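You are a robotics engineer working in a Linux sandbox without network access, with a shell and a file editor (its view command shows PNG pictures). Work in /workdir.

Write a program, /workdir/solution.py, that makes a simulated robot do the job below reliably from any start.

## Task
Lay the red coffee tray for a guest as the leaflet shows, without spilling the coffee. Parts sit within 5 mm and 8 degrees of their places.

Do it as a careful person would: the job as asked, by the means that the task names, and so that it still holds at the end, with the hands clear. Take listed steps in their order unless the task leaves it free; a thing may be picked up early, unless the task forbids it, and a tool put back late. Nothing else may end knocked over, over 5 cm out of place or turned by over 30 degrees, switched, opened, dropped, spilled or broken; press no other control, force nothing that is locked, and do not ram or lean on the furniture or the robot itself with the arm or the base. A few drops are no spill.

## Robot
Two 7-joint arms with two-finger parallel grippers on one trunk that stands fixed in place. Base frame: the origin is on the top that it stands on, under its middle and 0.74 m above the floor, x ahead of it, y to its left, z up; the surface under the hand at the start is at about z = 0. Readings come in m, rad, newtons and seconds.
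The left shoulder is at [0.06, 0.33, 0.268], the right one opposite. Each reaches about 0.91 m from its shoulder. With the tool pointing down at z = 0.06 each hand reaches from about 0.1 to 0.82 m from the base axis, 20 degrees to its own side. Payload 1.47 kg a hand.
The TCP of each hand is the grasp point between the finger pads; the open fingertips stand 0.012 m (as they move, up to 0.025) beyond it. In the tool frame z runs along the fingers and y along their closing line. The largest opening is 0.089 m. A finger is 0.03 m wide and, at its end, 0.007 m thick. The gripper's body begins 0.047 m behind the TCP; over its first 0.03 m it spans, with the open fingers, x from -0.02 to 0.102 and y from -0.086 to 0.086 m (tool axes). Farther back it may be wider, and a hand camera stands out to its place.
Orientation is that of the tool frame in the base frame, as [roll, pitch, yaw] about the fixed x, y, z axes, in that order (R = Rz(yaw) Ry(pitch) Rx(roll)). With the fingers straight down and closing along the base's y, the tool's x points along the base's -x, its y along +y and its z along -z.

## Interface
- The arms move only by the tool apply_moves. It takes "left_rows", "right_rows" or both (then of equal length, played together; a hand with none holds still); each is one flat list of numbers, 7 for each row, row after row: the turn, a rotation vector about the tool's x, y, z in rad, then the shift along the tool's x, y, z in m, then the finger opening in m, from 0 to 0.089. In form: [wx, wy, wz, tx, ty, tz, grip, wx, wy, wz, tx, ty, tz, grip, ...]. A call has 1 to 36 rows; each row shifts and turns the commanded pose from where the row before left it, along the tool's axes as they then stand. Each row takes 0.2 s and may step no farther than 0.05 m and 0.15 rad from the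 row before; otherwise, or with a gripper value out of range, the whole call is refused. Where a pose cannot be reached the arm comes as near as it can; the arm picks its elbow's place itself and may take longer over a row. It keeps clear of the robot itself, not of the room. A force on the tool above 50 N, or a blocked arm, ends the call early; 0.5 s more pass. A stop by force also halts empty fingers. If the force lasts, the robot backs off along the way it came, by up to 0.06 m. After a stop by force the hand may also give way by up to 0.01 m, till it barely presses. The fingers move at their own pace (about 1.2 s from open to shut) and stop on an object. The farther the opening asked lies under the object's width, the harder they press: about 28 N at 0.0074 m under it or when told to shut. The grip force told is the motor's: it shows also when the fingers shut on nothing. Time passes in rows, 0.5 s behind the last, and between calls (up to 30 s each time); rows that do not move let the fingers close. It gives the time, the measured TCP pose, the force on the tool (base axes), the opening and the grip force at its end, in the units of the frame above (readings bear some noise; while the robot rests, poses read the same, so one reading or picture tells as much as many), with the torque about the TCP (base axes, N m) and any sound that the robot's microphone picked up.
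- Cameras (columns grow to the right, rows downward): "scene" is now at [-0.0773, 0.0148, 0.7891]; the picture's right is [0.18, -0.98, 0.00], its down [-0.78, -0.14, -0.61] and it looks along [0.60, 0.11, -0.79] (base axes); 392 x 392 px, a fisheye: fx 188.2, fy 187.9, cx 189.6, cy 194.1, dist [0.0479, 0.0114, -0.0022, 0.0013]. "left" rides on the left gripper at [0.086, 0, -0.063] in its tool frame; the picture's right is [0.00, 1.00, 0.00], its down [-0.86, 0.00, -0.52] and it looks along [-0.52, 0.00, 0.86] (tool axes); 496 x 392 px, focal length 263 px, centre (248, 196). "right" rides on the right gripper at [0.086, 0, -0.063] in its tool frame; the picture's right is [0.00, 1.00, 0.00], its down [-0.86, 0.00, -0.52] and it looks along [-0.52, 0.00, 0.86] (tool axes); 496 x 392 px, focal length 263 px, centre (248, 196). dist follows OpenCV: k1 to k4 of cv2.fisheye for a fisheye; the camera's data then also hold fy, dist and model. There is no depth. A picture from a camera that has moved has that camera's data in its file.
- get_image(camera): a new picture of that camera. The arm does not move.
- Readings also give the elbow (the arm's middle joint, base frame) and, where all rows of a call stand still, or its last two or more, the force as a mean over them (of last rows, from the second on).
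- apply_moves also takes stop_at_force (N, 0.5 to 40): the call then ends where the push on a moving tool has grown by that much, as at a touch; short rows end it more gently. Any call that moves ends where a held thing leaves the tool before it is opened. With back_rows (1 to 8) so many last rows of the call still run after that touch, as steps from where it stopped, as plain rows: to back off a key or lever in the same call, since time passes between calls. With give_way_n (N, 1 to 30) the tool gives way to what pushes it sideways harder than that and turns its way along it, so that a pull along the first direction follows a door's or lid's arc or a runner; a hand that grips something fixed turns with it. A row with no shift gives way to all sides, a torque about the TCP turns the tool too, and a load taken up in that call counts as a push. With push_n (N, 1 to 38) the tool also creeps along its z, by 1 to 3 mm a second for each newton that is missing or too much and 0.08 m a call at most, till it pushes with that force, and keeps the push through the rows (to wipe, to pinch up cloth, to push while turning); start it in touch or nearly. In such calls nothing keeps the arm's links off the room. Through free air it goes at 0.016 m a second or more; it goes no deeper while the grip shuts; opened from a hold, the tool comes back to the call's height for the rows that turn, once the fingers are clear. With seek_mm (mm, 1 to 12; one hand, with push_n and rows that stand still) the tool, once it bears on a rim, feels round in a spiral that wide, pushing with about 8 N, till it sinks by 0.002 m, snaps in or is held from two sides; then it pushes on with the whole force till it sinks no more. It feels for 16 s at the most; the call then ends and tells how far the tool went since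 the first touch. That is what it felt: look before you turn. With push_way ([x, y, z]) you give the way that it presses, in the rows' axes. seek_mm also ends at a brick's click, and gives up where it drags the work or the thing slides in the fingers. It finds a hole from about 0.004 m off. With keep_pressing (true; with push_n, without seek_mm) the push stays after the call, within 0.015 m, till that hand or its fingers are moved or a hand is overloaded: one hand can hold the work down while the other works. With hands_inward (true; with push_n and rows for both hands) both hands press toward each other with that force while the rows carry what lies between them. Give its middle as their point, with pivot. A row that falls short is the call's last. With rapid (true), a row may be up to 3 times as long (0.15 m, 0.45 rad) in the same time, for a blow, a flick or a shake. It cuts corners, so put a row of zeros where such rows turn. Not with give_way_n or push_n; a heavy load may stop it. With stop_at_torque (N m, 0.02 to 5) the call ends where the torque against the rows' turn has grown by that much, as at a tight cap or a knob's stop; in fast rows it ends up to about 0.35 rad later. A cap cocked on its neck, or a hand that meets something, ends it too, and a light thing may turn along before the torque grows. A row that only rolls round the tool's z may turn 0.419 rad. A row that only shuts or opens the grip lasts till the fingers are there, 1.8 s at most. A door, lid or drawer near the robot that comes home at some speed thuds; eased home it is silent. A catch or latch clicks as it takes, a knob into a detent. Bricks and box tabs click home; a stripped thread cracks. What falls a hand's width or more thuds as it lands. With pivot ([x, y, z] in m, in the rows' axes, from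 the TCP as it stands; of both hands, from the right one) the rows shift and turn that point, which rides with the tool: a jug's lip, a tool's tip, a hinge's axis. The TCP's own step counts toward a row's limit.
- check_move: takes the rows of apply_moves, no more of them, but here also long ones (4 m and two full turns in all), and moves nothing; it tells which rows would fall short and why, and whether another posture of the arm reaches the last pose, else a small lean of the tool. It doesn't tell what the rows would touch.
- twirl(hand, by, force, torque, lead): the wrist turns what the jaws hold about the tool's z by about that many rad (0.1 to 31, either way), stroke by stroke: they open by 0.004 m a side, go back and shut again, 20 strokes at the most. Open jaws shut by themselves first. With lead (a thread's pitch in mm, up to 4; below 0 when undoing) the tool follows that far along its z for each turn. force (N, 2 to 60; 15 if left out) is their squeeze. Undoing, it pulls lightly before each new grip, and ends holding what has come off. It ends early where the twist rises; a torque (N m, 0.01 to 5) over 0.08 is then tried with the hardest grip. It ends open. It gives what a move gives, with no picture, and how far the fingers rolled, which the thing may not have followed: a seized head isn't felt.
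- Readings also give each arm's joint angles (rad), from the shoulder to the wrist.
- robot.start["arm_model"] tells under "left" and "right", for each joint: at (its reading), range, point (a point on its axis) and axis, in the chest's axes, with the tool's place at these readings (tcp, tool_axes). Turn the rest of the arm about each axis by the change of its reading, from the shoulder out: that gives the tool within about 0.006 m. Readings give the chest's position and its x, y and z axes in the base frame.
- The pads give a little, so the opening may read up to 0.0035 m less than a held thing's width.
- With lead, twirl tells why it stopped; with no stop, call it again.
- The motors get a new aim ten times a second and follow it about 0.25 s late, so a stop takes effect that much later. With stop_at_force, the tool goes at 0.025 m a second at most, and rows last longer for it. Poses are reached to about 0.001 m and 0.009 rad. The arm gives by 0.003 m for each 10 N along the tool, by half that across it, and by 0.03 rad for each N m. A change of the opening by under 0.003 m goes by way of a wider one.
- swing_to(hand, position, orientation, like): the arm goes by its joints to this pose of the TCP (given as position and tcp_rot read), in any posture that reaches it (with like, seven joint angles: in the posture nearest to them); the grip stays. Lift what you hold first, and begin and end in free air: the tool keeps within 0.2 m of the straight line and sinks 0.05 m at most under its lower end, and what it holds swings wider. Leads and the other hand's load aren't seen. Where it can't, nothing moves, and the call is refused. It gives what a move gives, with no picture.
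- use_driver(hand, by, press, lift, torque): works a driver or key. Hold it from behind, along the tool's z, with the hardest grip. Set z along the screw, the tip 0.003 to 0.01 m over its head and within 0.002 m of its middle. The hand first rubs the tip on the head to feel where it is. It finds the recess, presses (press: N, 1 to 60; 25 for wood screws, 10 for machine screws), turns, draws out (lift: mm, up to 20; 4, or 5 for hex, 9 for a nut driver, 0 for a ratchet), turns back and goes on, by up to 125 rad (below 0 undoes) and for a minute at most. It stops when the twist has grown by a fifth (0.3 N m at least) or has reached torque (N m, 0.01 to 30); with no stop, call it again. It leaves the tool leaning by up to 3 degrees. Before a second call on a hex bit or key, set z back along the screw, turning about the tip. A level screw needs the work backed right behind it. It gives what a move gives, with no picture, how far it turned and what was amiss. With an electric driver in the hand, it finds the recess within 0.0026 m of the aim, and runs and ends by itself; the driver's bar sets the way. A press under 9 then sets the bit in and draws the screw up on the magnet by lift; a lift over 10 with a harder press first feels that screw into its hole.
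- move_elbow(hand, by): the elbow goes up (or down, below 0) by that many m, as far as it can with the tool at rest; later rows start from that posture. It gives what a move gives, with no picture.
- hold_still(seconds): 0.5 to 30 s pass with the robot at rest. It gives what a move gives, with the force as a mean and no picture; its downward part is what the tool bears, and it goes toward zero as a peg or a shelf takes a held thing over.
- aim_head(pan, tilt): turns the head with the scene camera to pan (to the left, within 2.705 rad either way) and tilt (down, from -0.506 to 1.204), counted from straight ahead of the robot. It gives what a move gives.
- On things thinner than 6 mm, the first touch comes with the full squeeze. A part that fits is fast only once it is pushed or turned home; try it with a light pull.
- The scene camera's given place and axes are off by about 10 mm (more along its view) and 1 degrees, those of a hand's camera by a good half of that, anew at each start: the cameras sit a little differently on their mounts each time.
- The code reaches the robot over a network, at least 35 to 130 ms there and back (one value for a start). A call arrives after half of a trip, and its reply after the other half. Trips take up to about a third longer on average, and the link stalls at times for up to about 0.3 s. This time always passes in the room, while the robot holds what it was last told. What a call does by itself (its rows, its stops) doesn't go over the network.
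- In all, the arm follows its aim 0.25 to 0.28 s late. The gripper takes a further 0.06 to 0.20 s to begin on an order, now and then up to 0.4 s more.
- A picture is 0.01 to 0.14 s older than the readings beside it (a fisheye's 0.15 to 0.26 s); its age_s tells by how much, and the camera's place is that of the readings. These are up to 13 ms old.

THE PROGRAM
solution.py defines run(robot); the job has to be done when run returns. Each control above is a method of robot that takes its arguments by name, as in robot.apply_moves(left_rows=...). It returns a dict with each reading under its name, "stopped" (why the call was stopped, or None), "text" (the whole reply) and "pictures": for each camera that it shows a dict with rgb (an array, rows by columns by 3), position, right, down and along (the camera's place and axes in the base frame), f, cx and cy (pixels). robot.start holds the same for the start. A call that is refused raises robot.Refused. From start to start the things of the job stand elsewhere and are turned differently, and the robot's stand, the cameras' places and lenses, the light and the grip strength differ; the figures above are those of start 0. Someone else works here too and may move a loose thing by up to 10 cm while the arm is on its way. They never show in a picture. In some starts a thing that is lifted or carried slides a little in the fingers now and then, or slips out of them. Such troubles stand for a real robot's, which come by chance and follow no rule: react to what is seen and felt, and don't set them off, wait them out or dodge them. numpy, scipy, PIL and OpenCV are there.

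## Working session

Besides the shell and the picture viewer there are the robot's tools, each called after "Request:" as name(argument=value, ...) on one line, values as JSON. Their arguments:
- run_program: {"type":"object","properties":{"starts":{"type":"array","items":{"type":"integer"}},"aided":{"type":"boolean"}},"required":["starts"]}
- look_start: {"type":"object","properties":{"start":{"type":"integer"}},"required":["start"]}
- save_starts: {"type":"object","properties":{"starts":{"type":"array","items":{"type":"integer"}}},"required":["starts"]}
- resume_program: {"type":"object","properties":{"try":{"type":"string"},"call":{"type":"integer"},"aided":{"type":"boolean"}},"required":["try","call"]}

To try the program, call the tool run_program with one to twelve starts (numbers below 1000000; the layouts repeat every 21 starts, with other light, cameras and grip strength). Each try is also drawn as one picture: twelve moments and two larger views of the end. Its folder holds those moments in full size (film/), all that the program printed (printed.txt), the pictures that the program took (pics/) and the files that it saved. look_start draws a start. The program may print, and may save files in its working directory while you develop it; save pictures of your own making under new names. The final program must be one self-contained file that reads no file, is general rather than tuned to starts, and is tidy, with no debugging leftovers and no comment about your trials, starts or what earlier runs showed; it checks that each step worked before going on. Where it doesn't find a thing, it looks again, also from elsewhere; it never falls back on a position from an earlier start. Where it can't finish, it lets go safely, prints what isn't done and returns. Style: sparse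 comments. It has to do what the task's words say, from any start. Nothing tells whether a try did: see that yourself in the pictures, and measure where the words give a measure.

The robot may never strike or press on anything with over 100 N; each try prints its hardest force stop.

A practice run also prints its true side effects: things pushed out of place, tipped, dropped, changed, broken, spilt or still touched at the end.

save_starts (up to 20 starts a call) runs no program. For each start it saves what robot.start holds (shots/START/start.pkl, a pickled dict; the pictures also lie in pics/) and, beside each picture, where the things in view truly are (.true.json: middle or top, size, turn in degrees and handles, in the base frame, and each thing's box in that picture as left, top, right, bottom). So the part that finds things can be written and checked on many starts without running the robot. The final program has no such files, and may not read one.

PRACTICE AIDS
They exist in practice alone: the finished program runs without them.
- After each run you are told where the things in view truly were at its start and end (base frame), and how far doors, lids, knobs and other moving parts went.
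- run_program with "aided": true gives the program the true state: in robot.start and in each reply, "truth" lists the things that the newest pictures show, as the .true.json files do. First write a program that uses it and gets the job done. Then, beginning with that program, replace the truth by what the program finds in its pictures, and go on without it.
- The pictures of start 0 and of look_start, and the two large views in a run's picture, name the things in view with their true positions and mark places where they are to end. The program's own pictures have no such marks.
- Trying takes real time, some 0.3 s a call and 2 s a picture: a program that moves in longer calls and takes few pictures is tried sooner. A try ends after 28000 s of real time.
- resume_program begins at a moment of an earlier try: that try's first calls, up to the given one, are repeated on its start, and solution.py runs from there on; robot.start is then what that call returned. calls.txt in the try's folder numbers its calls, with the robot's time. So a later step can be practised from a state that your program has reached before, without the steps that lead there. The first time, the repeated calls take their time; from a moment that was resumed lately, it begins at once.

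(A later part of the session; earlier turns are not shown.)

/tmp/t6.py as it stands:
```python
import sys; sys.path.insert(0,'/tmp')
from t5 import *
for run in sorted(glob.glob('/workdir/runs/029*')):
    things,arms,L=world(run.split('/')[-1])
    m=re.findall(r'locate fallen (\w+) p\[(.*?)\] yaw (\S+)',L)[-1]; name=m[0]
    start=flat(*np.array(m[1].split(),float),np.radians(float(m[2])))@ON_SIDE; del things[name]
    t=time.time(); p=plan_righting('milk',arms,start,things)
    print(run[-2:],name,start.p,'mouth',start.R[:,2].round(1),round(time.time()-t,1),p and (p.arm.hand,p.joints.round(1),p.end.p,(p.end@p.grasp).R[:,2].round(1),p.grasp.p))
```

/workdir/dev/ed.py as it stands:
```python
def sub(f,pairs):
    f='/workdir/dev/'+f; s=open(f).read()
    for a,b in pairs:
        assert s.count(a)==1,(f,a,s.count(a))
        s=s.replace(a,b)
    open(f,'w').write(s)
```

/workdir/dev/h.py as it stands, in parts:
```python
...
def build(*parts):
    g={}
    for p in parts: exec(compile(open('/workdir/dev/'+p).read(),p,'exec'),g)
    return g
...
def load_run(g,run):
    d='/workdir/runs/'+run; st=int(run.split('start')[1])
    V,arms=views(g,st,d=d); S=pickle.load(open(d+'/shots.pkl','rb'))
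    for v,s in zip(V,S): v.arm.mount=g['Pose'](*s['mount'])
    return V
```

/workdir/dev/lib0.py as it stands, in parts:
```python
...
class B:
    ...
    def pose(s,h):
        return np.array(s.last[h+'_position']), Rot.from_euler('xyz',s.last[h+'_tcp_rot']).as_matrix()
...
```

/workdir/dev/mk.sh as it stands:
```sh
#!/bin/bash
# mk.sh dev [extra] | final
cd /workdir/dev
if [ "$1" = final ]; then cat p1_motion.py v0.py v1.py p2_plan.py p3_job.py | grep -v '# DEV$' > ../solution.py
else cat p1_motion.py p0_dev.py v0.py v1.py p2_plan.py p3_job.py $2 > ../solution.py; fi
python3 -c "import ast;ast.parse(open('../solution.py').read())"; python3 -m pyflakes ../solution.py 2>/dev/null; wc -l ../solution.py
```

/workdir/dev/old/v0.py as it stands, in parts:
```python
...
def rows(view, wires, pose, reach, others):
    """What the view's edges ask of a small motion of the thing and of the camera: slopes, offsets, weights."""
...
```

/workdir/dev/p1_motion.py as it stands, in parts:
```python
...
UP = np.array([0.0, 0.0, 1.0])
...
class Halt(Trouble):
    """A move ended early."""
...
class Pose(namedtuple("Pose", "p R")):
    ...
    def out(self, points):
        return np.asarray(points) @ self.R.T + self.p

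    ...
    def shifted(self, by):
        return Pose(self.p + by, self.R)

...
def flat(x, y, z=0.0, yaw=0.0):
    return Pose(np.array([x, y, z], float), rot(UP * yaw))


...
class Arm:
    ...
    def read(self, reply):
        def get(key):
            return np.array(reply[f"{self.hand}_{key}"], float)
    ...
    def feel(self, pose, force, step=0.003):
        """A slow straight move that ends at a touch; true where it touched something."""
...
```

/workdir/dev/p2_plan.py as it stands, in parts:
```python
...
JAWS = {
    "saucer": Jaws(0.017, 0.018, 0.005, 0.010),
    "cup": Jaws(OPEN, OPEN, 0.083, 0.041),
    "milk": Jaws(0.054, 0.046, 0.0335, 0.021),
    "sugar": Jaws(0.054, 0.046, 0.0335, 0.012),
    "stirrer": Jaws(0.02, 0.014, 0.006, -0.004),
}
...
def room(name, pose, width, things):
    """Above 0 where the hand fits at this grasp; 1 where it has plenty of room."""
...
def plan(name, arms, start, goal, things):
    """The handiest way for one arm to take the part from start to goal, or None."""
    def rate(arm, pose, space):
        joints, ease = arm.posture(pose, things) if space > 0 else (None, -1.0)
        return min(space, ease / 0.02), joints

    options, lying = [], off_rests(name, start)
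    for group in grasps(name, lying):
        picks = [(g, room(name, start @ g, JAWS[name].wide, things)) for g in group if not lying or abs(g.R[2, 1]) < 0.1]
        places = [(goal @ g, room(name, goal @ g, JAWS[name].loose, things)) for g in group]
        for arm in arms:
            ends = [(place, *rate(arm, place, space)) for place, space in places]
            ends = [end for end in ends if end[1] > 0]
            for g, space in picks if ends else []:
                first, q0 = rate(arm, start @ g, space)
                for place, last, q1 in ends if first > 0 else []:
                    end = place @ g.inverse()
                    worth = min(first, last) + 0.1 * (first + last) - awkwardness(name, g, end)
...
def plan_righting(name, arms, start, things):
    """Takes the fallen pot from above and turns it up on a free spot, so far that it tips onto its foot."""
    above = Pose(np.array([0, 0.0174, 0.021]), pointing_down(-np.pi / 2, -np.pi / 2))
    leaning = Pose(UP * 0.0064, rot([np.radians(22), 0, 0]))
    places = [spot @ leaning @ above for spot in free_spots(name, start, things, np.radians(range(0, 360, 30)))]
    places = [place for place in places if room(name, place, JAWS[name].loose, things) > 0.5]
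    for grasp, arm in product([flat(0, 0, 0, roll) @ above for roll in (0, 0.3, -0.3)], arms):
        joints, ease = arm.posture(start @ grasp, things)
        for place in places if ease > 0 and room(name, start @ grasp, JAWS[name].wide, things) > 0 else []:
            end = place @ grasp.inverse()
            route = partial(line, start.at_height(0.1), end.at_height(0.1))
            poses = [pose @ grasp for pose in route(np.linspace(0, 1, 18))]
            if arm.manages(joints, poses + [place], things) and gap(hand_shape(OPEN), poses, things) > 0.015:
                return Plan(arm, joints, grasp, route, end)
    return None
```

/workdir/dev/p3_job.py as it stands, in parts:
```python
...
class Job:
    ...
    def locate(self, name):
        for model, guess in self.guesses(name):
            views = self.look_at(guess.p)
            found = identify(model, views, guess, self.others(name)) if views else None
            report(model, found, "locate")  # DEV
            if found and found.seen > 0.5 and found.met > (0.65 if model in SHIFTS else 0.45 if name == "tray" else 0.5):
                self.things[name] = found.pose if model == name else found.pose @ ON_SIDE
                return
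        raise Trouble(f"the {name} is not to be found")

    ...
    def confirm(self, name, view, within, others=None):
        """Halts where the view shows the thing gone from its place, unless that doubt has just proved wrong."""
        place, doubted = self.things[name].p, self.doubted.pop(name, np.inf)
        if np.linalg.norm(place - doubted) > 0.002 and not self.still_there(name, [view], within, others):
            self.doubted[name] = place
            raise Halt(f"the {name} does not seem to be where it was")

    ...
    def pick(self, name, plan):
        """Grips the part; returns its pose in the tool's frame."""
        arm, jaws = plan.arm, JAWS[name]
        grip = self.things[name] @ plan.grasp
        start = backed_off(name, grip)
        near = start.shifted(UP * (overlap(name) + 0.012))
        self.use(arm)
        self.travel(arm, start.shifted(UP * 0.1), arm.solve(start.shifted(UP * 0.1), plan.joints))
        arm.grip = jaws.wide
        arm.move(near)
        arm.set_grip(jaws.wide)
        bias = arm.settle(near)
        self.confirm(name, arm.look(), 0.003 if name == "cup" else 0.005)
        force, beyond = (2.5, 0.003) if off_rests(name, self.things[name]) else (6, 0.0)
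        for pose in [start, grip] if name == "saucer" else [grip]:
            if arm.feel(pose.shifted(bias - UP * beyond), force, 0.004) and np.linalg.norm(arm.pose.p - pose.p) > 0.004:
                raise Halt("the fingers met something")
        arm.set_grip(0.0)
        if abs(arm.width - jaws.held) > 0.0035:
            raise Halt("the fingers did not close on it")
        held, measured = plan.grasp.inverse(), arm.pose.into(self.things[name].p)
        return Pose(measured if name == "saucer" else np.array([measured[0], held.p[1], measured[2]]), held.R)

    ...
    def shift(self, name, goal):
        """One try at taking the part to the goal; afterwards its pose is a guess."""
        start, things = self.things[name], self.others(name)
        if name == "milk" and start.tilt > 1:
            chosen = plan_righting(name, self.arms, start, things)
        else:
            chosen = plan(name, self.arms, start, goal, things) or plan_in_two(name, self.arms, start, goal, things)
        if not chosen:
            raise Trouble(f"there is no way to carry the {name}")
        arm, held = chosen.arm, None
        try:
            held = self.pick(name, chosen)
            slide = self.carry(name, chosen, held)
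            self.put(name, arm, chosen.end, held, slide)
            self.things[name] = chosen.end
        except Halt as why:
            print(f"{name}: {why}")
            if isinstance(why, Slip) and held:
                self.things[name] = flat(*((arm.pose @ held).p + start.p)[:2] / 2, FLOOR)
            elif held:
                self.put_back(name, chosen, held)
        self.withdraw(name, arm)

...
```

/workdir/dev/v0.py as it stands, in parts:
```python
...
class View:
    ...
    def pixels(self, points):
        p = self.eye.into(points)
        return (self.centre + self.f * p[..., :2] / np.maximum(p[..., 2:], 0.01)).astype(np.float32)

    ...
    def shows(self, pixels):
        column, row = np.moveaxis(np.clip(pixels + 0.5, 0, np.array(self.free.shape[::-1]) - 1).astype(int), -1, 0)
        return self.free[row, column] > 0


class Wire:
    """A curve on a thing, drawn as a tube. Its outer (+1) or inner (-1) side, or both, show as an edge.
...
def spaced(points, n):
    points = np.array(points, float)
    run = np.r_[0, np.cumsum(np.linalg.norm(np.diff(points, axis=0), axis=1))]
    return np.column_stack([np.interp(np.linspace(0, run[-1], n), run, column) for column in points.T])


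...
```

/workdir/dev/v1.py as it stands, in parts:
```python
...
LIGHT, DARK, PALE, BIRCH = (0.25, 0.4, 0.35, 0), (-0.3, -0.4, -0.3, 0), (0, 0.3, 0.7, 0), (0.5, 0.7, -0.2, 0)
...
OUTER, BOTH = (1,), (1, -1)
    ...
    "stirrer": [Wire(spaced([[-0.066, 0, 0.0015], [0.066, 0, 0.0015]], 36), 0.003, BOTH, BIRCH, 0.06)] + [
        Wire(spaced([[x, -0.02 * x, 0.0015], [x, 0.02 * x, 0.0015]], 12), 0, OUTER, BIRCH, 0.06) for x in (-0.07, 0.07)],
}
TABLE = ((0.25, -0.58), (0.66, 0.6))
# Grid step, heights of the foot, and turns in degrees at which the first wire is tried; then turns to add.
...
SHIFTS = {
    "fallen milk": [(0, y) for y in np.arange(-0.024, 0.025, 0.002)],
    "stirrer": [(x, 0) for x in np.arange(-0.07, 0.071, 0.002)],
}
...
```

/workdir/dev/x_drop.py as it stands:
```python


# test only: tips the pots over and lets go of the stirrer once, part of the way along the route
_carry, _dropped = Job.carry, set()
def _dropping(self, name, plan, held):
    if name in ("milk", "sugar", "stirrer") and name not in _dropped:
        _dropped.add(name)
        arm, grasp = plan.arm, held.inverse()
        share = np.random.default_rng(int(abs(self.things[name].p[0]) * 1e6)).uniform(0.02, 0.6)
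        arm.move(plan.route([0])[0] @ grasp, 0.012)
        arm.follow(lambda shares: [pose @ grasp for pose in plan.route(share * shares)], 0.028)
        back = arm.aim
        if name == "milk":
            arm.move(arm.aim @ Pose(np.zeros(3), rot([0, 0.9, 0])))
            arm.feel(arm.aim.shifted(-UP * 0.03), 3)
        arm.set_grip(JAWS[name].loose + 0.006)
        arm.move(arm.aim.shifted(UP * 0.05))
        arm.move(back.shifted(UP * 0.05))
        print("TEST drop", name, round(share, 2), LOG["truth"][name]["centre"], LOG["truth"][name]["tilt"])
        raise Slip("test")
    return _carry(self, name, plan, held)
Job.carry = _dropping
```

```bash
cd /workdir; echo == 54 milk; grep -m1 -B9 "left the tool" runs/030_start54/log.txt | sed 's/  */ /g;s/play<//;s/q\[[^]]*\]//' | cut -c1-190; echo == 52;  grep "plan stirrer\|locate stirrer\|off stirrer" runs/030_start52/log.txt | sed 's/  */ /g'| cut -c1-150; echo == 55; grep -B3 "left the tool" runs/030_start55/log.txt | sed 's/  */ /g;s/play<//;s/q\[[^]]*\]//' | cut -c1-190
```

```text
== 54 milk
 313.1 l set_grip<pick p[0.4801 0.3478 0.0781] e[1.3 1.6 0.4]  F[ 0.1 0.8 -1. ] w0.054 g0.1 ([0.479, 0.343, 0.022], 8.0, 90) 
 313.9 l settle<pick p[0.4777 0.3463 0.0782] e[0. 1.3 0.9]  F[0.1 0.5 0.1] w0.054 g0.0 ([0.479, 0.343, 0.022], 8.0, 90) 
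 314.7 l settle<pick p[0.4779 0.3452 0.0773] e[-0.4 0.2 0.3]  F[ 0.7 -0.4 -0.2] w0.054 g0.1 ([0.479, 0.343, 0.022], 8.0, 90) 
 315.6 l settle<pick p[0.4788 0.3453 0.0768] e[ 0.1 -0.1 -0.4]  F[ 0.1 0. -0.1] w0.054 g0.0 ([0.479, 0.343, 0.022], 8.0, 90) 
 316.8 l look<pick<shift p[0.4789 0.3453 0.0769] e[ 0.2 -0.1 -0.3]  F[-1. -0.1 -0.8] w0.054 g0.0 ([0.479, 0.343, 0.022], 8.0, 90) 
 picture 45 milk pick<shift<lay
 still milk p[0.4763 0.3681 0.0221] yaw 7.7 tilt 90.0 seen 1.00 met 0.40 err [-2.7 25.1 24.1] -0.3 true tilt 90
 319.8 l feel<pick p[0.4788 0.3449 0.038 ] e[ 0.1 -0.5 -0.2]  F[ 0.7 -0.5 -0.1] w0.054 g0.1 ([0.479, 0.343, 0.022], 8.0, 90) 
 321.2 l set_grip<pick p[0.4786 0.345 0.0381] e[-0.1 -0.4 -0.1]  F[0.3 0.7 0. ] w0.0329 g27.5 ([0.479, 0.343, 0.022], 8.0, 90) 
 324.4 l follow<move p[0.4791 0.3447 0.1164] e[ 0.2 -0.3 -0.4]  F[ 1.4 -0.2 0. ] w0.0 g20.4 ([0.456, 0.367, 0.022], 18.0, 90) stopped in row 11 (left hand): the held thing left the tool; the
== 52
 locate stirrer p[0.4968 0.1597 0.019 ] yaw 84.4 tilt 0.0 seen 0.93 met 0.99 err [-0.2 -0.3 -0. ] 0.4 true tilt 0
 off stirrer [ 64.4 356.5 -0. ] [81. 0.]
plan stirrer right 72 0.82 [-1.414 0.2 0.091] [ 0.78 1. 0.01 1.05 0.16 1.23 -0.75] [ 0. -0.004 0.02 ]
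 locate stirrer p[0.5249 0.0976 0.0036] yaw -3.0 tilt 0.0 seen 0.97 met 0.29 err [-38.1 49.6 3.6] -61.0 true tilt 180
 locate stirrer p[0.5631 0.048 0.0004] yaw 57.7 tilt 0.0 seen 1.00 met 1.00 err [ 0.1 -0. 0.4] -0.3 true tilt 180
 off stirrer [123.9 241. -18.6] [54.3 0. ]
plan stirrer left 54 0.43 [-4.089 0.2 0.059] [ 0.65 0.64 -0.04 1.77 -0.39 0.79 1.9 ] [-0.008 0. 0.028]
 locate stirrer p[ 0.4384 -0.2005 0.0189] yaw -176.6 tilt 0.0 seen 0.95 met 0.96 err [-0.6 -0.5 -0.1] -0.6 true tilt 180
 off stirrer [-15.2 0.8 -0.1] [0.1 0. ]
plan stirrer right 8 0.0 [-0.001 0. 0.043] [ 0.6 0.16 -0.33 2.49 0.55 0.51 -0.26] [-0.008 0.004 0.02 ]
 locate stirrer p[ 0.4379 -0.201 0.0196] yaw -176.9 tilt 0.0 seen 0.97 met 1.00 err [-0.1 -0. 0.6] 0.1 true tilt 180
 off stirrer [-16. 0.1 0.6] [-0.2 0. ]
plan stirrer right 8 0.11 [0.003 0. 0.044] [ 0.6 0.16 -0.33 2.5 0.54 0.51 -0.26] [-0.008 0.004 0.02 ]
 locate stirrer p[ 0.4378 -0.2015 0.0193] yaw -176.9 tilt 0.0 seen 0.92 met 0.93 err [-0.2 0.5 0.3] 0.1 true tilt 180
 off stirrer [-15.9 -0.5 0.3] [-0.2 0. ]
plan stirrer right 8 0.24 [0.003 0. 0.043] [ 0.6 0.16 -0.33 2.5 0.54 0.51 -0.26] [-0.008 0.004 0.02 ]
 locate stirrer p[ 0.4379 -0.2014 0.0195] yaw -177.0 tilt 0.0 seen 0.92 met 0.98 err [-0.1 -0.4 0.5] -0.0 true tilt 180
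 off stirrer [-16.1 -0.1 0.5] [-0.3 0. ]
plan stirrer right 8 0.21 [0.005 0. 0.044] [ 0.6 0.16 -0.33 2.5 0.54 0.51 -0.26] [-0.008 0.004 0.02 ]
 locate stirrer p[ 0.4381 -0.2006 0.0195] yaw -176.8 tilt 0.0 seen 0.92 met 0.92 err [0.1 0.4 0.5] 0.2 true tilt 180
 off stirrer [-15.6 0.4 0.5] [0. 0.]
plan stirrer right 8 0.02 [-0. 0. 0.043] [ 0.6 0.16 -0.33 2.49 0.54 0.51 -0.26] [-0.008 0.004 0.02 ]
 locate stirrer p[ 0.4378 -0.2002 0.0194] yaw -177.0 tilt 0.0 seen 0.90 met 0.99 err [-0.2 -0.2 0.4] -0.0 true tilt 180
 off stirrer [-16. 0.8 0.4] [-0.3 0. ]
== 55
 103.4 r feel<pick p[ 0.5927 -0.2933 0.034 ] e[ 0.3 0.7 -0. ]  F[-1.3 -0.3 -0.3] w0.0174 g0.1 ([0.568, -0.361, 0.016], -126.0, 1) 
 104.6 r set_grip<pick p[ 0.5923 -0.2942 0.0351] e[-0.1 -0.2 1.1]  F[-0.4 -1.1 2.8] w0.0062 g27.5 ([0.568, -0.36, 0.016], -126.0, 1) 
 107.0 r follow<move p[ 0.5926 -0.2942 0.0941] e[0.5 0.2 0. ]  F[-1. 0.3 -0.7] w0.0037 g25.8 ([0.571, -0.353, 0.036], -128.0, 35) 
 109.5 r follow<carry p[ 0.5563 -0.1784 0.0958] e[ 62.8 -192.6 1.7]  F[-1.1 1.1 0. ] w0.0 g20.2 ([0.55, -0.265, 0.014], -108.0, 6) stopped in row 10 (right hand): the held thing left the too
--
 152.8 r feel<pick p[ 0.4797 -0.2633 0.0335] e[ 0.5 -0.4 0. ]  F[ 0.1 -0.4 -0.3] w0.0164 g0.0 ([0.55, -0.265, 0.014], -108.0, 6) 
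 154.2 r set_grip<pick p[ 0.4799 -0.2623 0.0354] e[0.7 0.6 1.9]  F[-0.3 0.9 3.4] w0.006 g27.1 ([0.551, -0.265, 0.014], -109.0, 7) 
 156.6 r follow<move p[ 0.4799 -0.2666 0.095 ] e[ 0.3 -0.6 -0.3]  F[ 0.2 0.2 -0.4] w0.0 g23.0 ([0.543, -0.257, 0.013], -100.0, 4) 
 157.4 r follow<carry p[ 0.4799 -0.2665 0.0948] e[ 29.2 -191.4 -0.5]  F[-0.9 -0.3 -0.6] w0.0 g23.3 ([0.543, -0.257, 0.013], -100.0, 4) stopped in row 1 (right hand): the held thing left the 
```

```bash
cd /workdir && cat > solution.py <<'E'
import numpy as np
from scipy.spatial.transform import Rotation as Ro
def run(robot):
    def st(r): return [x for x in r["truth"] if "stirrer" in x["name"]][0]
    go = lambda rows, **k: robot.apply_moves(left_rows=[float(v) for row in rows for v in row], **k)
    def to(r, p, R1, w, n=6, **k):
        R = Ro.from_euler("xyz", r["left_tcp_rot"]); p0 = np.array(r["left_position"])
        turn = (R.inv() * R1).as_rotvec() / n; d = (np.array(p) - p0) / n; rows = []
        for i in range(n):
            rows.append([*turn, *R.inv().apply(d), w]); R = R * Ro.from_rotvec(turn)
        return go(rows, **k)
    r = go([[0, 0, 0, 0, 0, 0, 0.016]])
    for lean, press in ((0.3, 0), (0.3, 0.0015), (0.6, 0), (0.6, 0.0015), (0.15, 0.0015), (0.3, 0), (0.45, 0.003)):
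        s = st(r); c = np.array(s["centre"]); yaw = np.radians((s["yaw"] + 90) % 180 - 90)
        R1 = Ro.from_euler("z", yaw) * Ro.from_euler("x", np.pi) * Ro.from_euler("y", lean)
        p = c + Ro.from_euler("z", yaw).apply([-0.025 * np.sin(lean) + 0.015 * np.cos(lean), 0, 0])
        r = to(r, [*p[:2], 0.045], R1, 0.016, 10); r = to(r, [*p[:2], 0.045], R1, 0.016, 2)
        r = to(r, [*p[:2], 0.025], R1, 0.016, 8, stop_at_force=2.5)
        if press: r = to(r, np.array(r["left_position"]) - [0, 0, press], R1, 0.016, 2)
        f = r["left_wrist_force"][2]
        r = go([[0, 0, 0, 0, 0, 0, 0]]); out = [r["left_width"]]
        r = to(r, [*p[:2], 0.045], R1, 0)
        for k in range(4):
            if r["stopped"]: break
            r = to(r, [p[0], p[1] + 0.04 * (k % 2 == 0), 0.045], R1 * Ro.from_euler("z", 0.3 * (k % 2 == 0)), 0, 16)
            out.append((r["left_width"], st(r)["tilt"], round(r["left_position"][2] - st(r)["centre"][2], 4)))
        print(lean, press, f, out, "LOST" if r["stopped"] else "")
        if not r["stopped"]: r = to(r, [*p[:2], 0.025], R1, 0.0, 8, stop_at_force=2.5)
        r = go([[0, 0, 0, 0, 0, 0, 0.016]])
        r = to(r, [*r["left_position"][:2], 0.05], R1, 0.016)
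E
```

```text
(no output)
```

Request:
resume_program(try="023_start60", call=354, aided=true)

```text
start 60: the program ran to its end; ended at 675 s after 85 calls; force stops 0; side effects: none; picture: runs/031_start60/film.png
truly, at the start (base frame, m): coffee tray middle [0.45, -0.013, 0.013], turned 166.0 degrees; guest saucer middle [0.583, -0.273, 0.016], turned -71.0 degrees; guest cup middle [0.373, -0.266, 0.039], turned 146.0 degrees; little milk pot middle [0.468, 0.463, 0.024], turned -123.0 degrees; little sugar pot middle [0.605, 0.179, 0.017], turned 2.0 degrees; birch stirrer middle [0.489, 0.237, 0.02], turned 69.0 degrees; china tray middle [0.491, -0.255, 0.006], turned 85.0 degrees; coffee service leaflet middle [0.185, -0.04, 0.133], turned 89.0 degrees; sugar tray middle [0.438, 0.257, 0.013], turned 69.0 degrees
truly, at the end (base frame, m): coffee tray middle [0.45, -0.013, 0.013], turned 166.0 degrees; guest saucer middle [0.474, -0.038, 0.015], turned -56.0 degrees; guest cup middle [0.468, -0.028, 0.044], turned 127.0 degrees; little milk pot middle [0.372, -0.051, 0.029], turned 165.0 degrees; little sugar pot middle [0.387, 0.014, 0.022], turned -1.0 degrees; birch stirrer middle [0.557, 0.121, 0.007], turned -11.0 degrees; sugar tray middle [0.438, 0.257, 0.013], turned 69.0 degrees; china tray middle [0.491, -0.255, 0.006], turned 85.0 degrees; coffee service leaflet middle [0.185, -0.04, 0.133], turned 89.0 degrees
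0.3 0 0.1 [0.0058, (0.0058, 5, 0.027), (0.0058, 1, 0.0279), (0.0058, 5, 0.0277), (0.0058, 1, 0.0272)] 
0.3 0.0015 2.1 [0.0058, (0.0058, 5, 0.0267), (0.0058, 0, 0.0277), (0.0058, 5, 0.0274), (0.0058, 0, 0.0268)] 
0.6 0 0.7 [0.0059, (0.0059, 10, 0.0275), (0.0059, 0, 0.0274), (0.0059, 10, 0.0277), (0.0059, 0, 0.0279)] 
0.6 0.0015 3.2 [0.0062, (0.0062, 10, 0.0277), (0.0062, 0, 0.0281), (0.0062, 9, 0.0276), (0.0062, 0, 0.0285)] 
0.15 0.0015 2.2 [0.006, (0.006, 2, 0.0253), (0.006, 0, 0.0255), (0.006, 2, 0.026), (0.006, 0, 0.0263)] 
0.3 0 1.1 [0.0058, (0.0058, 5, 0.0273), (0.0058, 1, 0.0278), (0.0058, 5, 0.0271), (0.0058, 1, 0.0281)] 
0.45 0.003 6.7 [0.0058, (0.0, 5, 0.036)] LOST
```

```bash
cd /workdir/dev && sed -i 's/"stirrer": Jaws(0.02, 0.014/"stirrer": Jaws(0.016, 0.014/' p2_plan.py && ./mk.sh dev x_drop.py && cat > /tmp/t7.py <<'E'
import sys; sys.path.insert(0,'/workdir/dev')
from h import *
new=build('p1_motion.py','p0_dev.py','p2_plan.py'); old=build('p1_motion.py','p0_dev.py','old/p2_plan_022.py')
for n in new['JAWS']:
    a,b=new['grasps'](n,False),old['grasps'](n,False)
    print(n,max(abs(p.p-q.p).max()+abs(p.R-q.R).max() for A,B in zip(a,b) for p,q in zip(A,B)))
E
python3 /tmp/t7.py
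```

```text
1273 ../solution.py
saucer 0.0
cup 0.0
milk 0.0
sugar 0.0
stirrer 0.0
```

Request:
run_program(starts=[56,53,52,51], aided=true)

```text
start 56: the program ran to its end; ended at 485 s after 334 calls; force stops 0; side effects: none; picture: runs/032_start56/film.png
truly, at the start (base frame, m): coffee tray middle [0.407, -0.055, 0.013], turned 179.0 degrees; guest saucer middle [0.565, -0.302, 0.015], turned 49.0 degrees; guest cup middle [0.393, -0.329, 0.039], turned 102.0 degrees; little milk pot middle [0.611, -0.116, 0.024], turned 41.0 degrees; little sugar pot middle [0.556, 0.056, 0.017], turned 110.0 degrees; birch stirrer middle [0.582, 0.205, 0.02], turned 92.0 degrees; sugar tray middle [0.527, 0.203, 0.013], turned 92.0 degrees; china tray middle [0.493, -0.352, 0.006], turned 98.0 degrees; coffee service leaflet middle [0.167, -0.025, 0.133], turned 89.0 degrees
truly, at the end (base frame, m): coffee tray middle [0.407, -0.056, 0.013], turned 179.0 degrees; guest saucer middle [0.436, -0.077, 0.015], turned -81.0 degrees; guest cup middle [0.427, -0.068, 0.045], turned 138.0 degrees; little milk pot middle [0.339, -0.11, 0.029], turned 178.0 degrees; little sugar pot middle [0.53, 0.06, 0.017], turned 6.0 degrees; china tray middle [0.493, -0.352, 0.006], turned 98.0 degrees; sugar tray middle [0.527, 0.203, 0.013], turned 92.0 degrees; mooncake middle [0.398, 0.728, 0.017], turned -90.0 degrees; mooncake middle [0.314, 0.728, 0.017], turned -67.0 degrees
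TEST drop milk 0.48 [0.481, -0.21, 0.017] 90
milk: test
TEST drop sugar 0.08 [0.53, 0.06, 0.017] 90
sugar: test
Stopped: the sugar is not to be found
Not laid: sugar, stirrer.

start 53: the program ran to its end; ended at 642 s after 464 calls; force stops 0; side effects: none; picture: runs/032_start53/film.png
truly, at the start (base frame, m): coffee tray middle [0.525, -0.036, 0.013], turned 89.0 degrees; guest saucer middle [0.557, -0.322, 0.015], turned 136.0 degrees; guest cup middle [0.378, -0.309, 0.039], turned 91.0 degrees; little milk pot middle [0.608, 0.218, 0.024], turned -27.0 degrees; little sugar pot middle [0.545, 0.168, 0.017], turned -160.0 degrees; birch stirrer middle [0.505, 0.35, 0.02], turned 81.0 degrees; china tray middle [0.484, -0.282, 0.006], turned 81.0 degrees; coffee service leaflet middle [0.177, -0.006, 0.133], turned 85.0 degrees; sugar tray middle [0.451, 0.358, 0.013], turned 81.0 degrees
truly, at the end (base frame, m): coffee tray middle [0.525, -0.036, 0.013], turned 89.0 degrees; guest saucer middle [0.507, -0.065, 0.015], turned 164.0 degrees; guest cup middle [0.514, -0.055, 0.044], turned 49.0 degrees; little milk pot middle [0.47, 0.033, 0.029], turned 88.0 degrees; little sugar pot middle [0.538, 0.031, 0.022], turned 180.0 degrees; birch stirrer middle [0.59, -0.037, 0.02], turned 89.0 degrees; sugar tray middle [0.451, 0.358, 0.013], turned 81.0 degrees; china tray middle [0.484, -0.282, 0.006], turned 81.0 degrees
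TEST drop milk 0.57 [0.572, 0.094, 0.017] 90
milk: test
sugar: the sugar does not seem to be where it was
TEST drop sugar 0.33 [0.577, 0.105, 0.017] 0
sugar: test
TEST drop stirrer 0.51 [0.55, 0.151, 0.001] 180
stirrer: test
stirrer: the stirrer does not seem to be where it was
The tray is laid.

start 52: the program ran to its end; ended at 503 s after 340 calls; force stops 0; side effects: none; picture: runs/032_start52/film.png
truly, at the start (base frame, m): coffee tray middle [0.45, -0.134, 0.013], turned 3.0 degrees; guest saucer middle [0.536, -0.377, 0.015], turned 113.0 degrees; guest cup middle [0.358, -0.367, 0.039], turned 67.0 degrees; little milk pot middle [0.591, 0.082, 0.024], turned 164.0 degrees; little sugar pot middle [0.371, 0.196, 0.022], turned 119.0 degrees; birch stirrer middle [0.497, 0.16, 0.02], turned 84.0 degrees; china tray middle [0.453, -0.403, 0.006], turned 89.0 degrees; sugar tray middle [0.442, 0.165, 0.013], turned 84.0 degrees; coffee service leaflet middle [0.202, -0.039, 0.133], turned 88.0 degrees
truly, at the end (base frame, m): coffee tray middle [0.45, -0.134, 0.013], turned 3.0 degrees; guest saucer middle [0.422, -0.118, 0.015], turned 166.0 degrees; guest cup middle [0.432, -0.125, 0.044], turned -36.0 degrees; little milk pot middle [0.513, -0.075, 0.029], turned 4.0 degrees; little sugar pot middle [0.591, -0.014, 0.017], turned -74.0 degrees; birch stirrer middle [0.497, 0.16, 0.02], turned 84.0 degrees; china tray middle [0.453, -0.403, 0.006], turned 89.0 degrees; mooncake middle [0.398, 0.728, 0.017], turned -90.0 degrees; sugar tray middle [0.442, 0.165, 0.013], turned 84.0 degrees; mooncake middle [0.314, 0.728, 0.017], turned -67.0 degrees
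TEST drop milk 0.22 [0.574, 0.049, 0.017] 90
milk: test
TEST drop sugar 0.35 [0.591, -0.014, 0.017] 90
sugar: test
Stopped: the sugar is not to be found
Not laid: sugar, stirrer.

start 51: the program ran to its end; ended at 460 s after 299 calls; force stops 0; side effects: none; picture: runs/032_start51/film.png
truly, at the start (base frame, m): coffee tray middle [0.474, -0.09, 0.013], turned 94.0 degrees; guest saucer middle [0.514, -0.413, 0.016], turned -32.0 degrees; guest cup middle [0.331, -0.376, 0.039], turned -161.0 degrees; little milk pot middle [0.604, 0.058, 0.024], turned 120.0 degrees; little sugar pot middle [0.591, 0.202, 0.017], turned -130.0 degrees; birch stirrer middle [0.484, 0.208, 0.02], turned 96.0 degrees; sugar tray middle [0.429, 0.202, 0.013], turned 96.0 degrees; china tray middle [0.449, -0.358, 0.006], turned 87.0 degrees; coffee service leaflet middle [0.191, 0.02, 0.133], turned 86.0 degrees
truly, at the end (base frame, m): coffee tray middle [0.474, -0.091, 0.013], turned 94.0 degrees; guest saucer middle [0.459, -0.119, 0.015], turned 2.0 degrees; guest cup middle [0.466, -0.11, 0.045], turned 54.0 degrees; little milk pot middle [0.526, 0.043, 0.024], turned -129.0 degrees; little sugar pot middle [0.591, 0.202, 0.017], turned -130.0 degrees; birch stirrer middle [0.484, 0.208, 0.02], turned 96.0 degrees; china tray middle [0.449, -0.358, 0.006], turned 87.0 degrees; sugar tray middle [0.429, 0.202, 0.013], turned 96.0 degrees; mooncake middle [0.398, 0.778, 0.017], turned -90.0 degrees
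TEST drop milk 0.46 [0.526, 0.03, 0.023] 108
milk: test
milk: stopped in row 10 (left hand): the held thing left the tool; the commanded pose is now the measured one
Stopped: the milk is not to be found
Not laid: milk, sugar, stirrer.
```

```bash
cd /workdir/dev && cat > /tmp/t1.py <<'E'
import sys; sys.path.insert(0,'/workdir/dev')
from h import *
g=build('p1_motion.py','p0_dev.py','v0.py','v1.py')
ims=[]
for run,name,k in (('032_start56','sugar',8),('032_start52','sugar',8),('032_start51','milk',2)):
    V=load_run(g,run); n=0
    c=np.array(V[-1].info[name]['centre']); print(run,V[-1].info[name])
    for i,v in enumerate(V):
        if v.info.get(name,{}).get('centre')!=V[-1].info[name]['centre']: continue
        px=v.pixels(c[None])
        if not v.shows(px)[0] or n>=k: continue
        n+=1
        im=cv2.resize(cv2.getRectSubPix(v.raw,(80,80),tuple(map(float,px[0]))),(200,200),interpolation=cv2.INTER_CUBIC)
        cv2.putText(im,f"{run[-2:]} {i}",(3,15),0,0.5,(255,255,0),1); ims.append(im)
while len(ims)%6: ims.append(0*ims[0])
cv2.imwrite('/workdir/dev/v.png',np.vstack([np.hstack(ims[i:i+6]) for i in range(0,len(ims),6)])[...,::-1])
E
python3 /tmp/t1.py; cd ..; grep -m1 -B14 "left the tool" runs/032_start51/log.txt | grep -v settle | sed 's/  */ /g;s/play<//;s/q\[[^]]*\]//' | cut -c1-170 | tail -7; grep "fallen" runs/032_start51/log.txt | head -3 | cut -c1-140
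```

```text
032_start56 {'name': 'little sugar pot', 'centre': [0.53, 0.06, 0.017], 'size': [0.034, 0.034, 0.034], 'yaw': 6.0, 'tilt': 90, 'foot_top_z': [-0.002, 0.036]}
032_start52 {'name': 'little sugar pot', 'centre': [0.591, -0.014, 0.017], 'size': [0.034, 0.034, 0.034], 'yaw': -74.0, 'tilt': 90, 'foot_top_z': [-0.006, 0.041]}
032_start51 {'name': 'little milk pot', 'centre': [0.526, 0.043, 0.024], 'size': [0.034, 0.034, 0.048], 'yaw': -129.0, 'tilt': 180, 'foot_top_z': [0.0, 0.048]}
 277.8 l set_grip<pick p[0.5277 0.0329 0.0793] e[2. 1.2 0. ]  F[ 0.5 0.6 -0.5] w0.0537 g0.1 ([0.526, 0.03, 0.023], -151.0, 108) 
 279.9 l look<pick<shift p[0.5257 0.0313 0.079 ] e[ 1.5 0.5 -0.2]  F[-0.6 0.7 -0.7] w0.0537 g0.1 ([0.526, 0.03, 0.023], -151.0, 108) 
 picture 40 milk pick<shift<lay
 still milk p[0.5285 0.0061 0.0301] yaw -170.4 tilt 106.9 seen 1.00 met 0.59 err [ 2.5 -23.9 31.1] -19.4 true tilt 108
 282.9 l feel<pick p[0.5246 0.0303 0.04 ] e[ 0.4 -0.5 -0.2]  F[-0.7 0.2 0.2] w0.0537 g0.1 ([0.526, 0.03, 0.023], -151.0, 108) 
 284.4 l set_grip<pick p[0.5245 0.0305 0.04 ] e[ 0.3 -0.3 -0.2]  F[ 0.1 -0.3 0.8] w0.0338 g27.7 ([0.525, 0.03, 0.023], -149.0, 108) 
 287.0 l follow<move p[0.5259 0.0317 0.1061] e[-0. 0.9 -4.1]  F[ 0.1 0.7 -0.1] w0.0 g21.9 ([0.526, 0.043, 0.024], -129.0, 180) stopped in row 10 (left hand): the held thi
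    locate fallen milk p[0.5274 0.0248 0.0065] yaw -167.4 tilt 16.9 seen 1.00 met 0.96 
    locate fallen milk p[ 0.5182 -0.1641 -0.0147] yaw -82.9 tilt 0.0 seen 0.74 met 0.41 
    locate fallen milk p[ 0.5046 -0.1124  0.0082] yaw 179.4 tilt 0.0 seen 0.94 met 0.20 
```

View /workdir/dev/v.png

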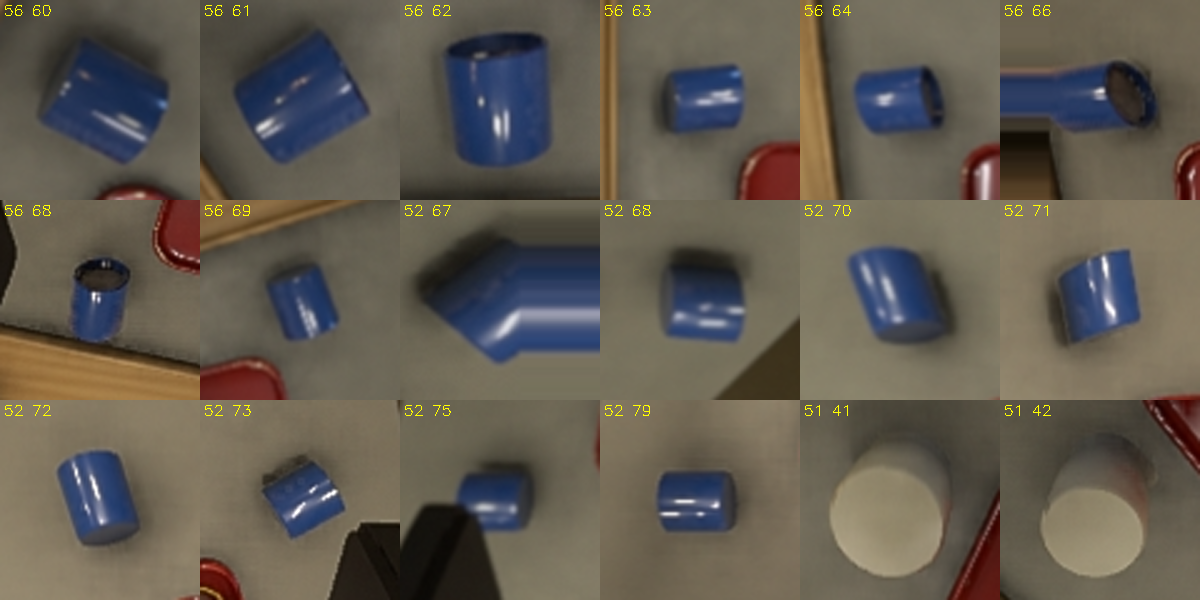

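```bash
cd /workdir/dev && python3 - <<'E'
from ed import sub
sub('p2_plan.py', [
('''    for grasp, arm in product([flat(0, 0, 0, roll) @ above for roll in (0, 0.3, -0.3)], arms):
''','''    for deeper, roll, arm in product((0.005, 0), (0, 0.3, -0.3), arms):
        grasp = flat(0, 0, 0, roll) @ flat(0, -deeper) @ above
'''),
('''        picks = [(g, room(name, start @ g, JAWS[name].wide, things)) for g in group if not lying or abs(g.R[2, 1]) < 0.1]
''','''        level = [g for g in group if not lying or abs(g.R[2, 1]) < 0.1]
        picks = [(g, room(name, start @ g, JAWS[name].wide, things)) for g in level]
'''),
])
sub('p3_job.py', [
('''            if found and found.seen > 0.5 and found.met > (0.65 if model in SHIFTS else 0.45 if name == "tray" else 0.5):
''','''            needed = {"tray": 0.45, "fallen milk": 0.7, "stirrer": 0.65}.get(model, 0.5)
            if found and found.seen > 0.5 and found.met > needed:
'''),
('''            if arm.feel(pose.shifted(bias - UP * beyond), force, 0.004) and np.linalg.norm(arm.pose.p - pose.p) > 0.004:
''','''            touched = arm.feel(pose.shifted(bias - UP * beyond), force, 0.004)
            if touched and np.linalg.norm(arm.pose.p - pose.p) > 0.004:
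'''),
('raise Halt(f"the {name} does not seem to be where it was")','raise Halt(f"the {name} seems to have moved")'),
('''            print(f"{name}: {why}")
''','''            print(f"Another try at the {name}: {why}")
'''),
])
sub('v1.py', [
('''        Wire(spaced([[x, -0.02 * x, 0.0015], [x, 0.02 * x, 0.0015]], 12), 0, OUTER, BIRCH, 0.06) for x in (-0.07, 0.07)],
''','''        Wire(spaced([[x, -0.02 * x, 0.0015], [x, 0.02 * x, 0.0015]], 12), 0, OUTER, BIRCH, 0.06)
        for x in (-0.07, 0.07)],
'''),
])
E
./mk.sh final; cd ..; awk 'length>120{print FILENAME": "FNR": "length}' solution.py; grep -n "DEV\|dbg\|LOG\|report\|trace\|truth\|open(" solution.py; python3 - <<'E'
import ast,re
s=open('/workdir/solution.py').read(); t=ast.parse(s)
names=set()
for n in ast.walk(t):
    if isinstance(n,(ast.FunctionDef,ast.ClassDef)): names.add(n.name)
    if isinstance(n,ast.Name) and isinstance(n.ctx,ast.Store): names.add(n.id)
    if isinstance(n,ast.Attribute) and isinstance(n.ctx,ast.Store): names.add(n.attr)
    if isinstance(n,ast.alias): names.add(n.asname or n.name)
print('used once:',[n for n in names if len(re.findall(r'\b'+n+r'\b',s))<2])
for f in ast.walk(t):
    if isinstance(f,ast.FunctionDef):
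        st={n.id for n in ast.walk(f) if isinstance(n,ast.Name) and isinstance(n.ctx,ast.Store)}|{a.arg for a in f.args.args}
        ld={n.id for n in ast.walk(f) if isinstance(n,ast.Name) and isinstance(n.ctx,ast.Load)}
        if st-ld-{'_','self'}: print(f.name,st-ld)
E
python3 /tmp/t6.py | cut -c1-130
```

```text
1192 ../solution.py
used once: ['__matmul__']
44 milk [0.274  0.1745 0.0158] mouth [0. 1. 0.] 0.3 None
53 milk [0.6314 0.1453 0.0172] mouth [-1.  -0.1  0. ] 0.3 ('left', array([ 0.4,  0.6, -0. ,  1.8,  0. ,  0.8, -2.7]), array([0.459
55 milk [0.3377 0.0237 0.0163] mouth [-0.8 -0.6  0. ] 0.3 ('left', array([ 0.9,  0.2, -0. ,  2.5,  0. ,  0.5, -1.6]), array([0.361
56 milk [ 0.3371 -0.2266  0.0158] mouth [ 0.7 -0.7  0. ] 0.5 ('left', array([ 1.1,  0.8,  0. ,  1.4, -0. ,  0.9,  0.4]), array([ 0
60 sugar [0.5022 0.1572 0.0223] mouth [-1.   0.1  0. ] 0.3 None
61 sugar [0.464  0.2862 0.0202] mouth [0.7 0.8 0. ] 0.3 ('left', array([ 0.6,  0.2, -0.5,  2.4,  0.2,  0.5,  0.8]), array([0.3635,
```

```bash
cd /workdir; wc -l solution.py; ls runs | tail -5; sed -n 1,200p solution.py
```

```text
1192 solution.py
031_start60
032_start51
032_start52
032_start53
032_start56
"""Lays the red coffee tray as its leaflet shows: saucer, cup, milk pot, sugar pot, stirrer."""
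from collections import namedtuple
from functools import partial
from itertools import product

import cv2
import numpy as np
from scipy.spatial.transform import Rotation

UP = np.array([0.0, 0.0, 1.0])
FLOOR = 0.005
OPEN = 0.089

# The leaflet's view from above, in the tray's frame: x, y, height of the foot, turn.
PLACES = {
    "saucer": (-0.028, 0.018, FLOOR, 0.0),
    "cup": (-0.028, 0.018, FLOOR + 0.004, np.radians(-40)),
    "milk": (0.068, 0.056, FLOOR, 0.0),
    "sugar": (0.068, -0.012, FLOOR, 0.0),
    "stirrer": (0.0, -0.066, 0.019, 0.0),
}
# Turn after which a part looks the same again; 0 for a round one.
PERIOD = {"saucer": 0.0, "cup": 2 * np.pi, "milk": 2 * np.pi, "sugar": 0.0, "stirrer": np.pi}
ROUND = {"saucer": (0.065, 0.020), "cup": (0.042, 0.069), "milk": (0.017, 0.048), "sugar": (0.017, 0.034)}
TRAYS = {"tray": (0.100, 0.090), "china tray": (0.100, 0.140), "sugar tray": (0.100, 0.100)}
RESTS = {"tray": -0.066, "sugar tray": -0.055}
LEAFLET = (0.21, 0.306, np.radians(30))  # half width, length of the face, lean


class Trouble(Exception):
    """The job cannot go on."""


class Halt(Trouble):
    """A move ended early."""


class Slip(Halt):
    """The part left the fingers."""


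class Pose(namedtuple("Pose", "p R")):
    def __matmul__(self, other):
        return Pose(self.p + self.R @ other.p, self.R @ other.R)

    def inverse(self):
        return Pose(-self.R.T @ self.p, self.R.T)

    def out(self, points):
        return np.asarray(points) @ self.R.T + self.p

    def into(self, points):
        return (np.asarray(points) - self.p) @ self.R

    def shifted(self, by):
        return Pose(self.p + by, self.R)

    def at_height(self, z):
        return self.shifted(UP * (z - self.p[2]))

    def levelled(self):
        return flat(*self.p, self.yaw)

    @property
    def yaw(self):
        return np.arctan2(self.R[1, 0], self.R[0, 0])

    @property
    def tilt(self):
        return np.arccos(np.clip(self.R[2, 2], -1, 1))


def rot(v):
    return cv2.Rodrigues(np.asarray(v, float))[0]


def rotvec(R):
    return Rotation.from_matrix(R).as_rotvec()


def unit(vectors):
    return vectors / np.sqrt(np.einsum("...i,...i", vectors, vectors))[..., None]


def flat(x, y, z=0.0, yaw=0.0):
    return Pose(np.array([x, y, z], float), rot(UP * yaw))


def pointing_down(yaw, lean=0.0):
    return rot(UP * yaw) @ np.diag([1.0, -1.0, -1.0]) @ rot([0, -lean, 0])


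def wrap(angle, period=2 * np.pi):
    return (angle + period / 2) % period - period / 2 if period else 0.0 * angle


def circle(radius, z, n):
    a = np.arange(n) * 2 * np.pi / n
    return np.column_stack([radius * np.cos(a), radius * np.sin(a), np.full(n, z)])


def line(a, b, shares):
    turn = rotvec(b.R @ a.R.T)
    return [Pose(a.p + s * (b.p - a.p), rot(s * turn) @ a.R) for s in shares]


# ---------------------------------------------------------------- clearances

def tip(width):
    """How far the fingertips stand beyond the TCP at this opening."""
    return np.sqrt(0.055 ** 2 - (width / 2 - 0.009) ** 2) - 0.030


def hand_shape(width):
    """Spheres (x, y, z, radius) in the tool frame that cover fingers, body and camera."""
    w, t = width / 2, tip(width)
    half = [(x, w + y, t - z, 0) for x in (-0.016, -0.008, 0, 0.008, 0.016)
            for y, z in ((0, 0), (0.007, 0), (0.012, 0.011), (0.012, 0.02), (0.012, 0.03), (0.017, 0.04))]
    half += [(x, w + y, t - z, 0) for x in (-0.012, 0.012)
             for y, z in ((0.025, 0.047), (0.034, 0.054), (0.042, 0.06), (0.05, 0.066))]
    half += [(x * s, y, z, 0) for s in (-1, 0, 1) for y in (0.0, 0.027, 0.053)
             for x, z in ((0.028, -0.048), (0.034, -0.09), (0.037, -0.14))]
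    half += [(-0.056, 0.016, -0.083, 0), (-0.056, 0.016, -0.122, 0)]
    middle = [(0.09, 0, -0.074, 0.022), (0.06, 0, -0.105, 0.012), (0, 0, -0.19, 0.055), (0, 0, -0.25, 0.055)]
    return np.array(half + [(x, -y, z, r) for x, y, z, r in half] + middle)


def part_shape(name):
    if name == "stirrer":
        return np.column_stack([np.linspace(-0.07, 0.07, 15), np.zeros((15, 2))])
    radius, height = ROUND[name]
    foot = {"saucer": 0.033, "cup": 0.03}.get(name, radius)
    points = [circle(foot, 0, 12), circle(radius, height, 24), circle((foot + radius) / 2, height / 2, 16)]
    return np.vstack(points + ([[0.067, 0, 0.045], [0.05, 0, 0.018]] if name == "cup" else []))


def outside(a, b):
    return np.hypot(np.maximum(a, 0), np.maximum(b, 0)) + np.minimum(np.maximum(a, b), 0)


def off_box(x, y, half_x, half_y, corner=0.0):
    return outside(abs(x) - half_x + corner, abs(y) - half_y + corner) - corner


def distance(points, things):
    """Distance of each point from the table, from what is behind the robot, and from the given things."""
    d = np.minimum(points[:, 2], points[:, 0] + 0.17)
    for name, pose in things.items():
        x, y, z = pose.into(points).T
        if name == "wall":
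            d = np.minimum(d, y)
        if name in TRAYS:
            edge = off_box(x, y, *TRAYS[name], 0.015)
            d = np.minimum(d, np.minimum(outside(edge, z - FLOOR), outside(abs(edge + 0.004) - 0.004, z - 0.012)))
        if name in RESTS:
            d = np.minimum(d, outside(off_box(abs(x) - 0.035, y - RESTS[name], 0.004, 0.011), z - 0.026))
        if name == "tray":
            for part, radius in (("saucer", 0.037), ("milk", 0.02), ("sugar", 0.02)):
                ring = abs(np.hypot(x - PLACES[part][0], y - PLACES[part][1]) - radius) - 0.002
                d = np.minimum(d, outside(ring, z - 0.009))
        if name in ROUND:
            d = np.minimum(d, outside(np.hypot(x, y) - ROUND[name][0], z - ROUND[name][1]))
        if name == "cup":
            d = np.minimum(d, outside(off_box(x - 0.05, y, 0.018, 0.007), z - 0.061))
        if name == "stirrer":
            d = np.minimum(d, outside(off_box(x, y, 0.07, 0.003), z - 0.002))
        if name == "leaflet":
            half, length, lean = LEAFLET
            face = np.maximum(x * np.cos(lean) + z * np.sin(lean), -x - 0.2)
            behind = np.hypot(np.maximum(abs(x + length * np.sin(lean)) - 0.01, 0), z - length * np.cos(lean))
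            over = z - length * np.cos(lean) > np.maximum(x + length * np.sin(lean), 0) * np.tan(lean)
            d = np.minimum(d, outside(np.where(over, behind, face), abs(y) - half))
    return d


def gap(spheres, poses, things):
    points = np.vstack([pose.out(spheres[:, :3]) for pose in poses])
    radii = np.tile(spheres[:, 3], len(poses)) if spheres.shape[1] > 3 else 0.0
    return (distance(points, things) - radii).min()


# ---------------------------------------------------------------- arms

class Arm:
    def __init__(self, robot, hand):
        self.robot, self.hand = robot, hand
        model = robot.start["arm_model"][hand]
        chest = np.array(robot.start["chest position"])
        self.at, self.range = np.array(model["at"]), np.array(model["range"])
        self.points, self.axes = np.array(model["point"]) + chest, unit(np.array(model["axis"]))
        self.tool = Pose(np.array(model["tcp"]) + chest, np.array(model["tool_axes"]).T)
        self.side = np.sign(self.points[0, 1])
        self.grip = OPEN
        self.bound = -0.27 * self.side  # y up to which the other hand, when parked, leaves room
        self.read(robot.start)
        self.aim = self.pose
        picture = robot.start["pictures"][hand]
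        axes = np.column_stack([picture[key] for key in ("right", "down", "along")])
        self.mount = self.pose.inverse() @ Pose(np.array(picture["position"]), rot(rotvec(axes)))
```

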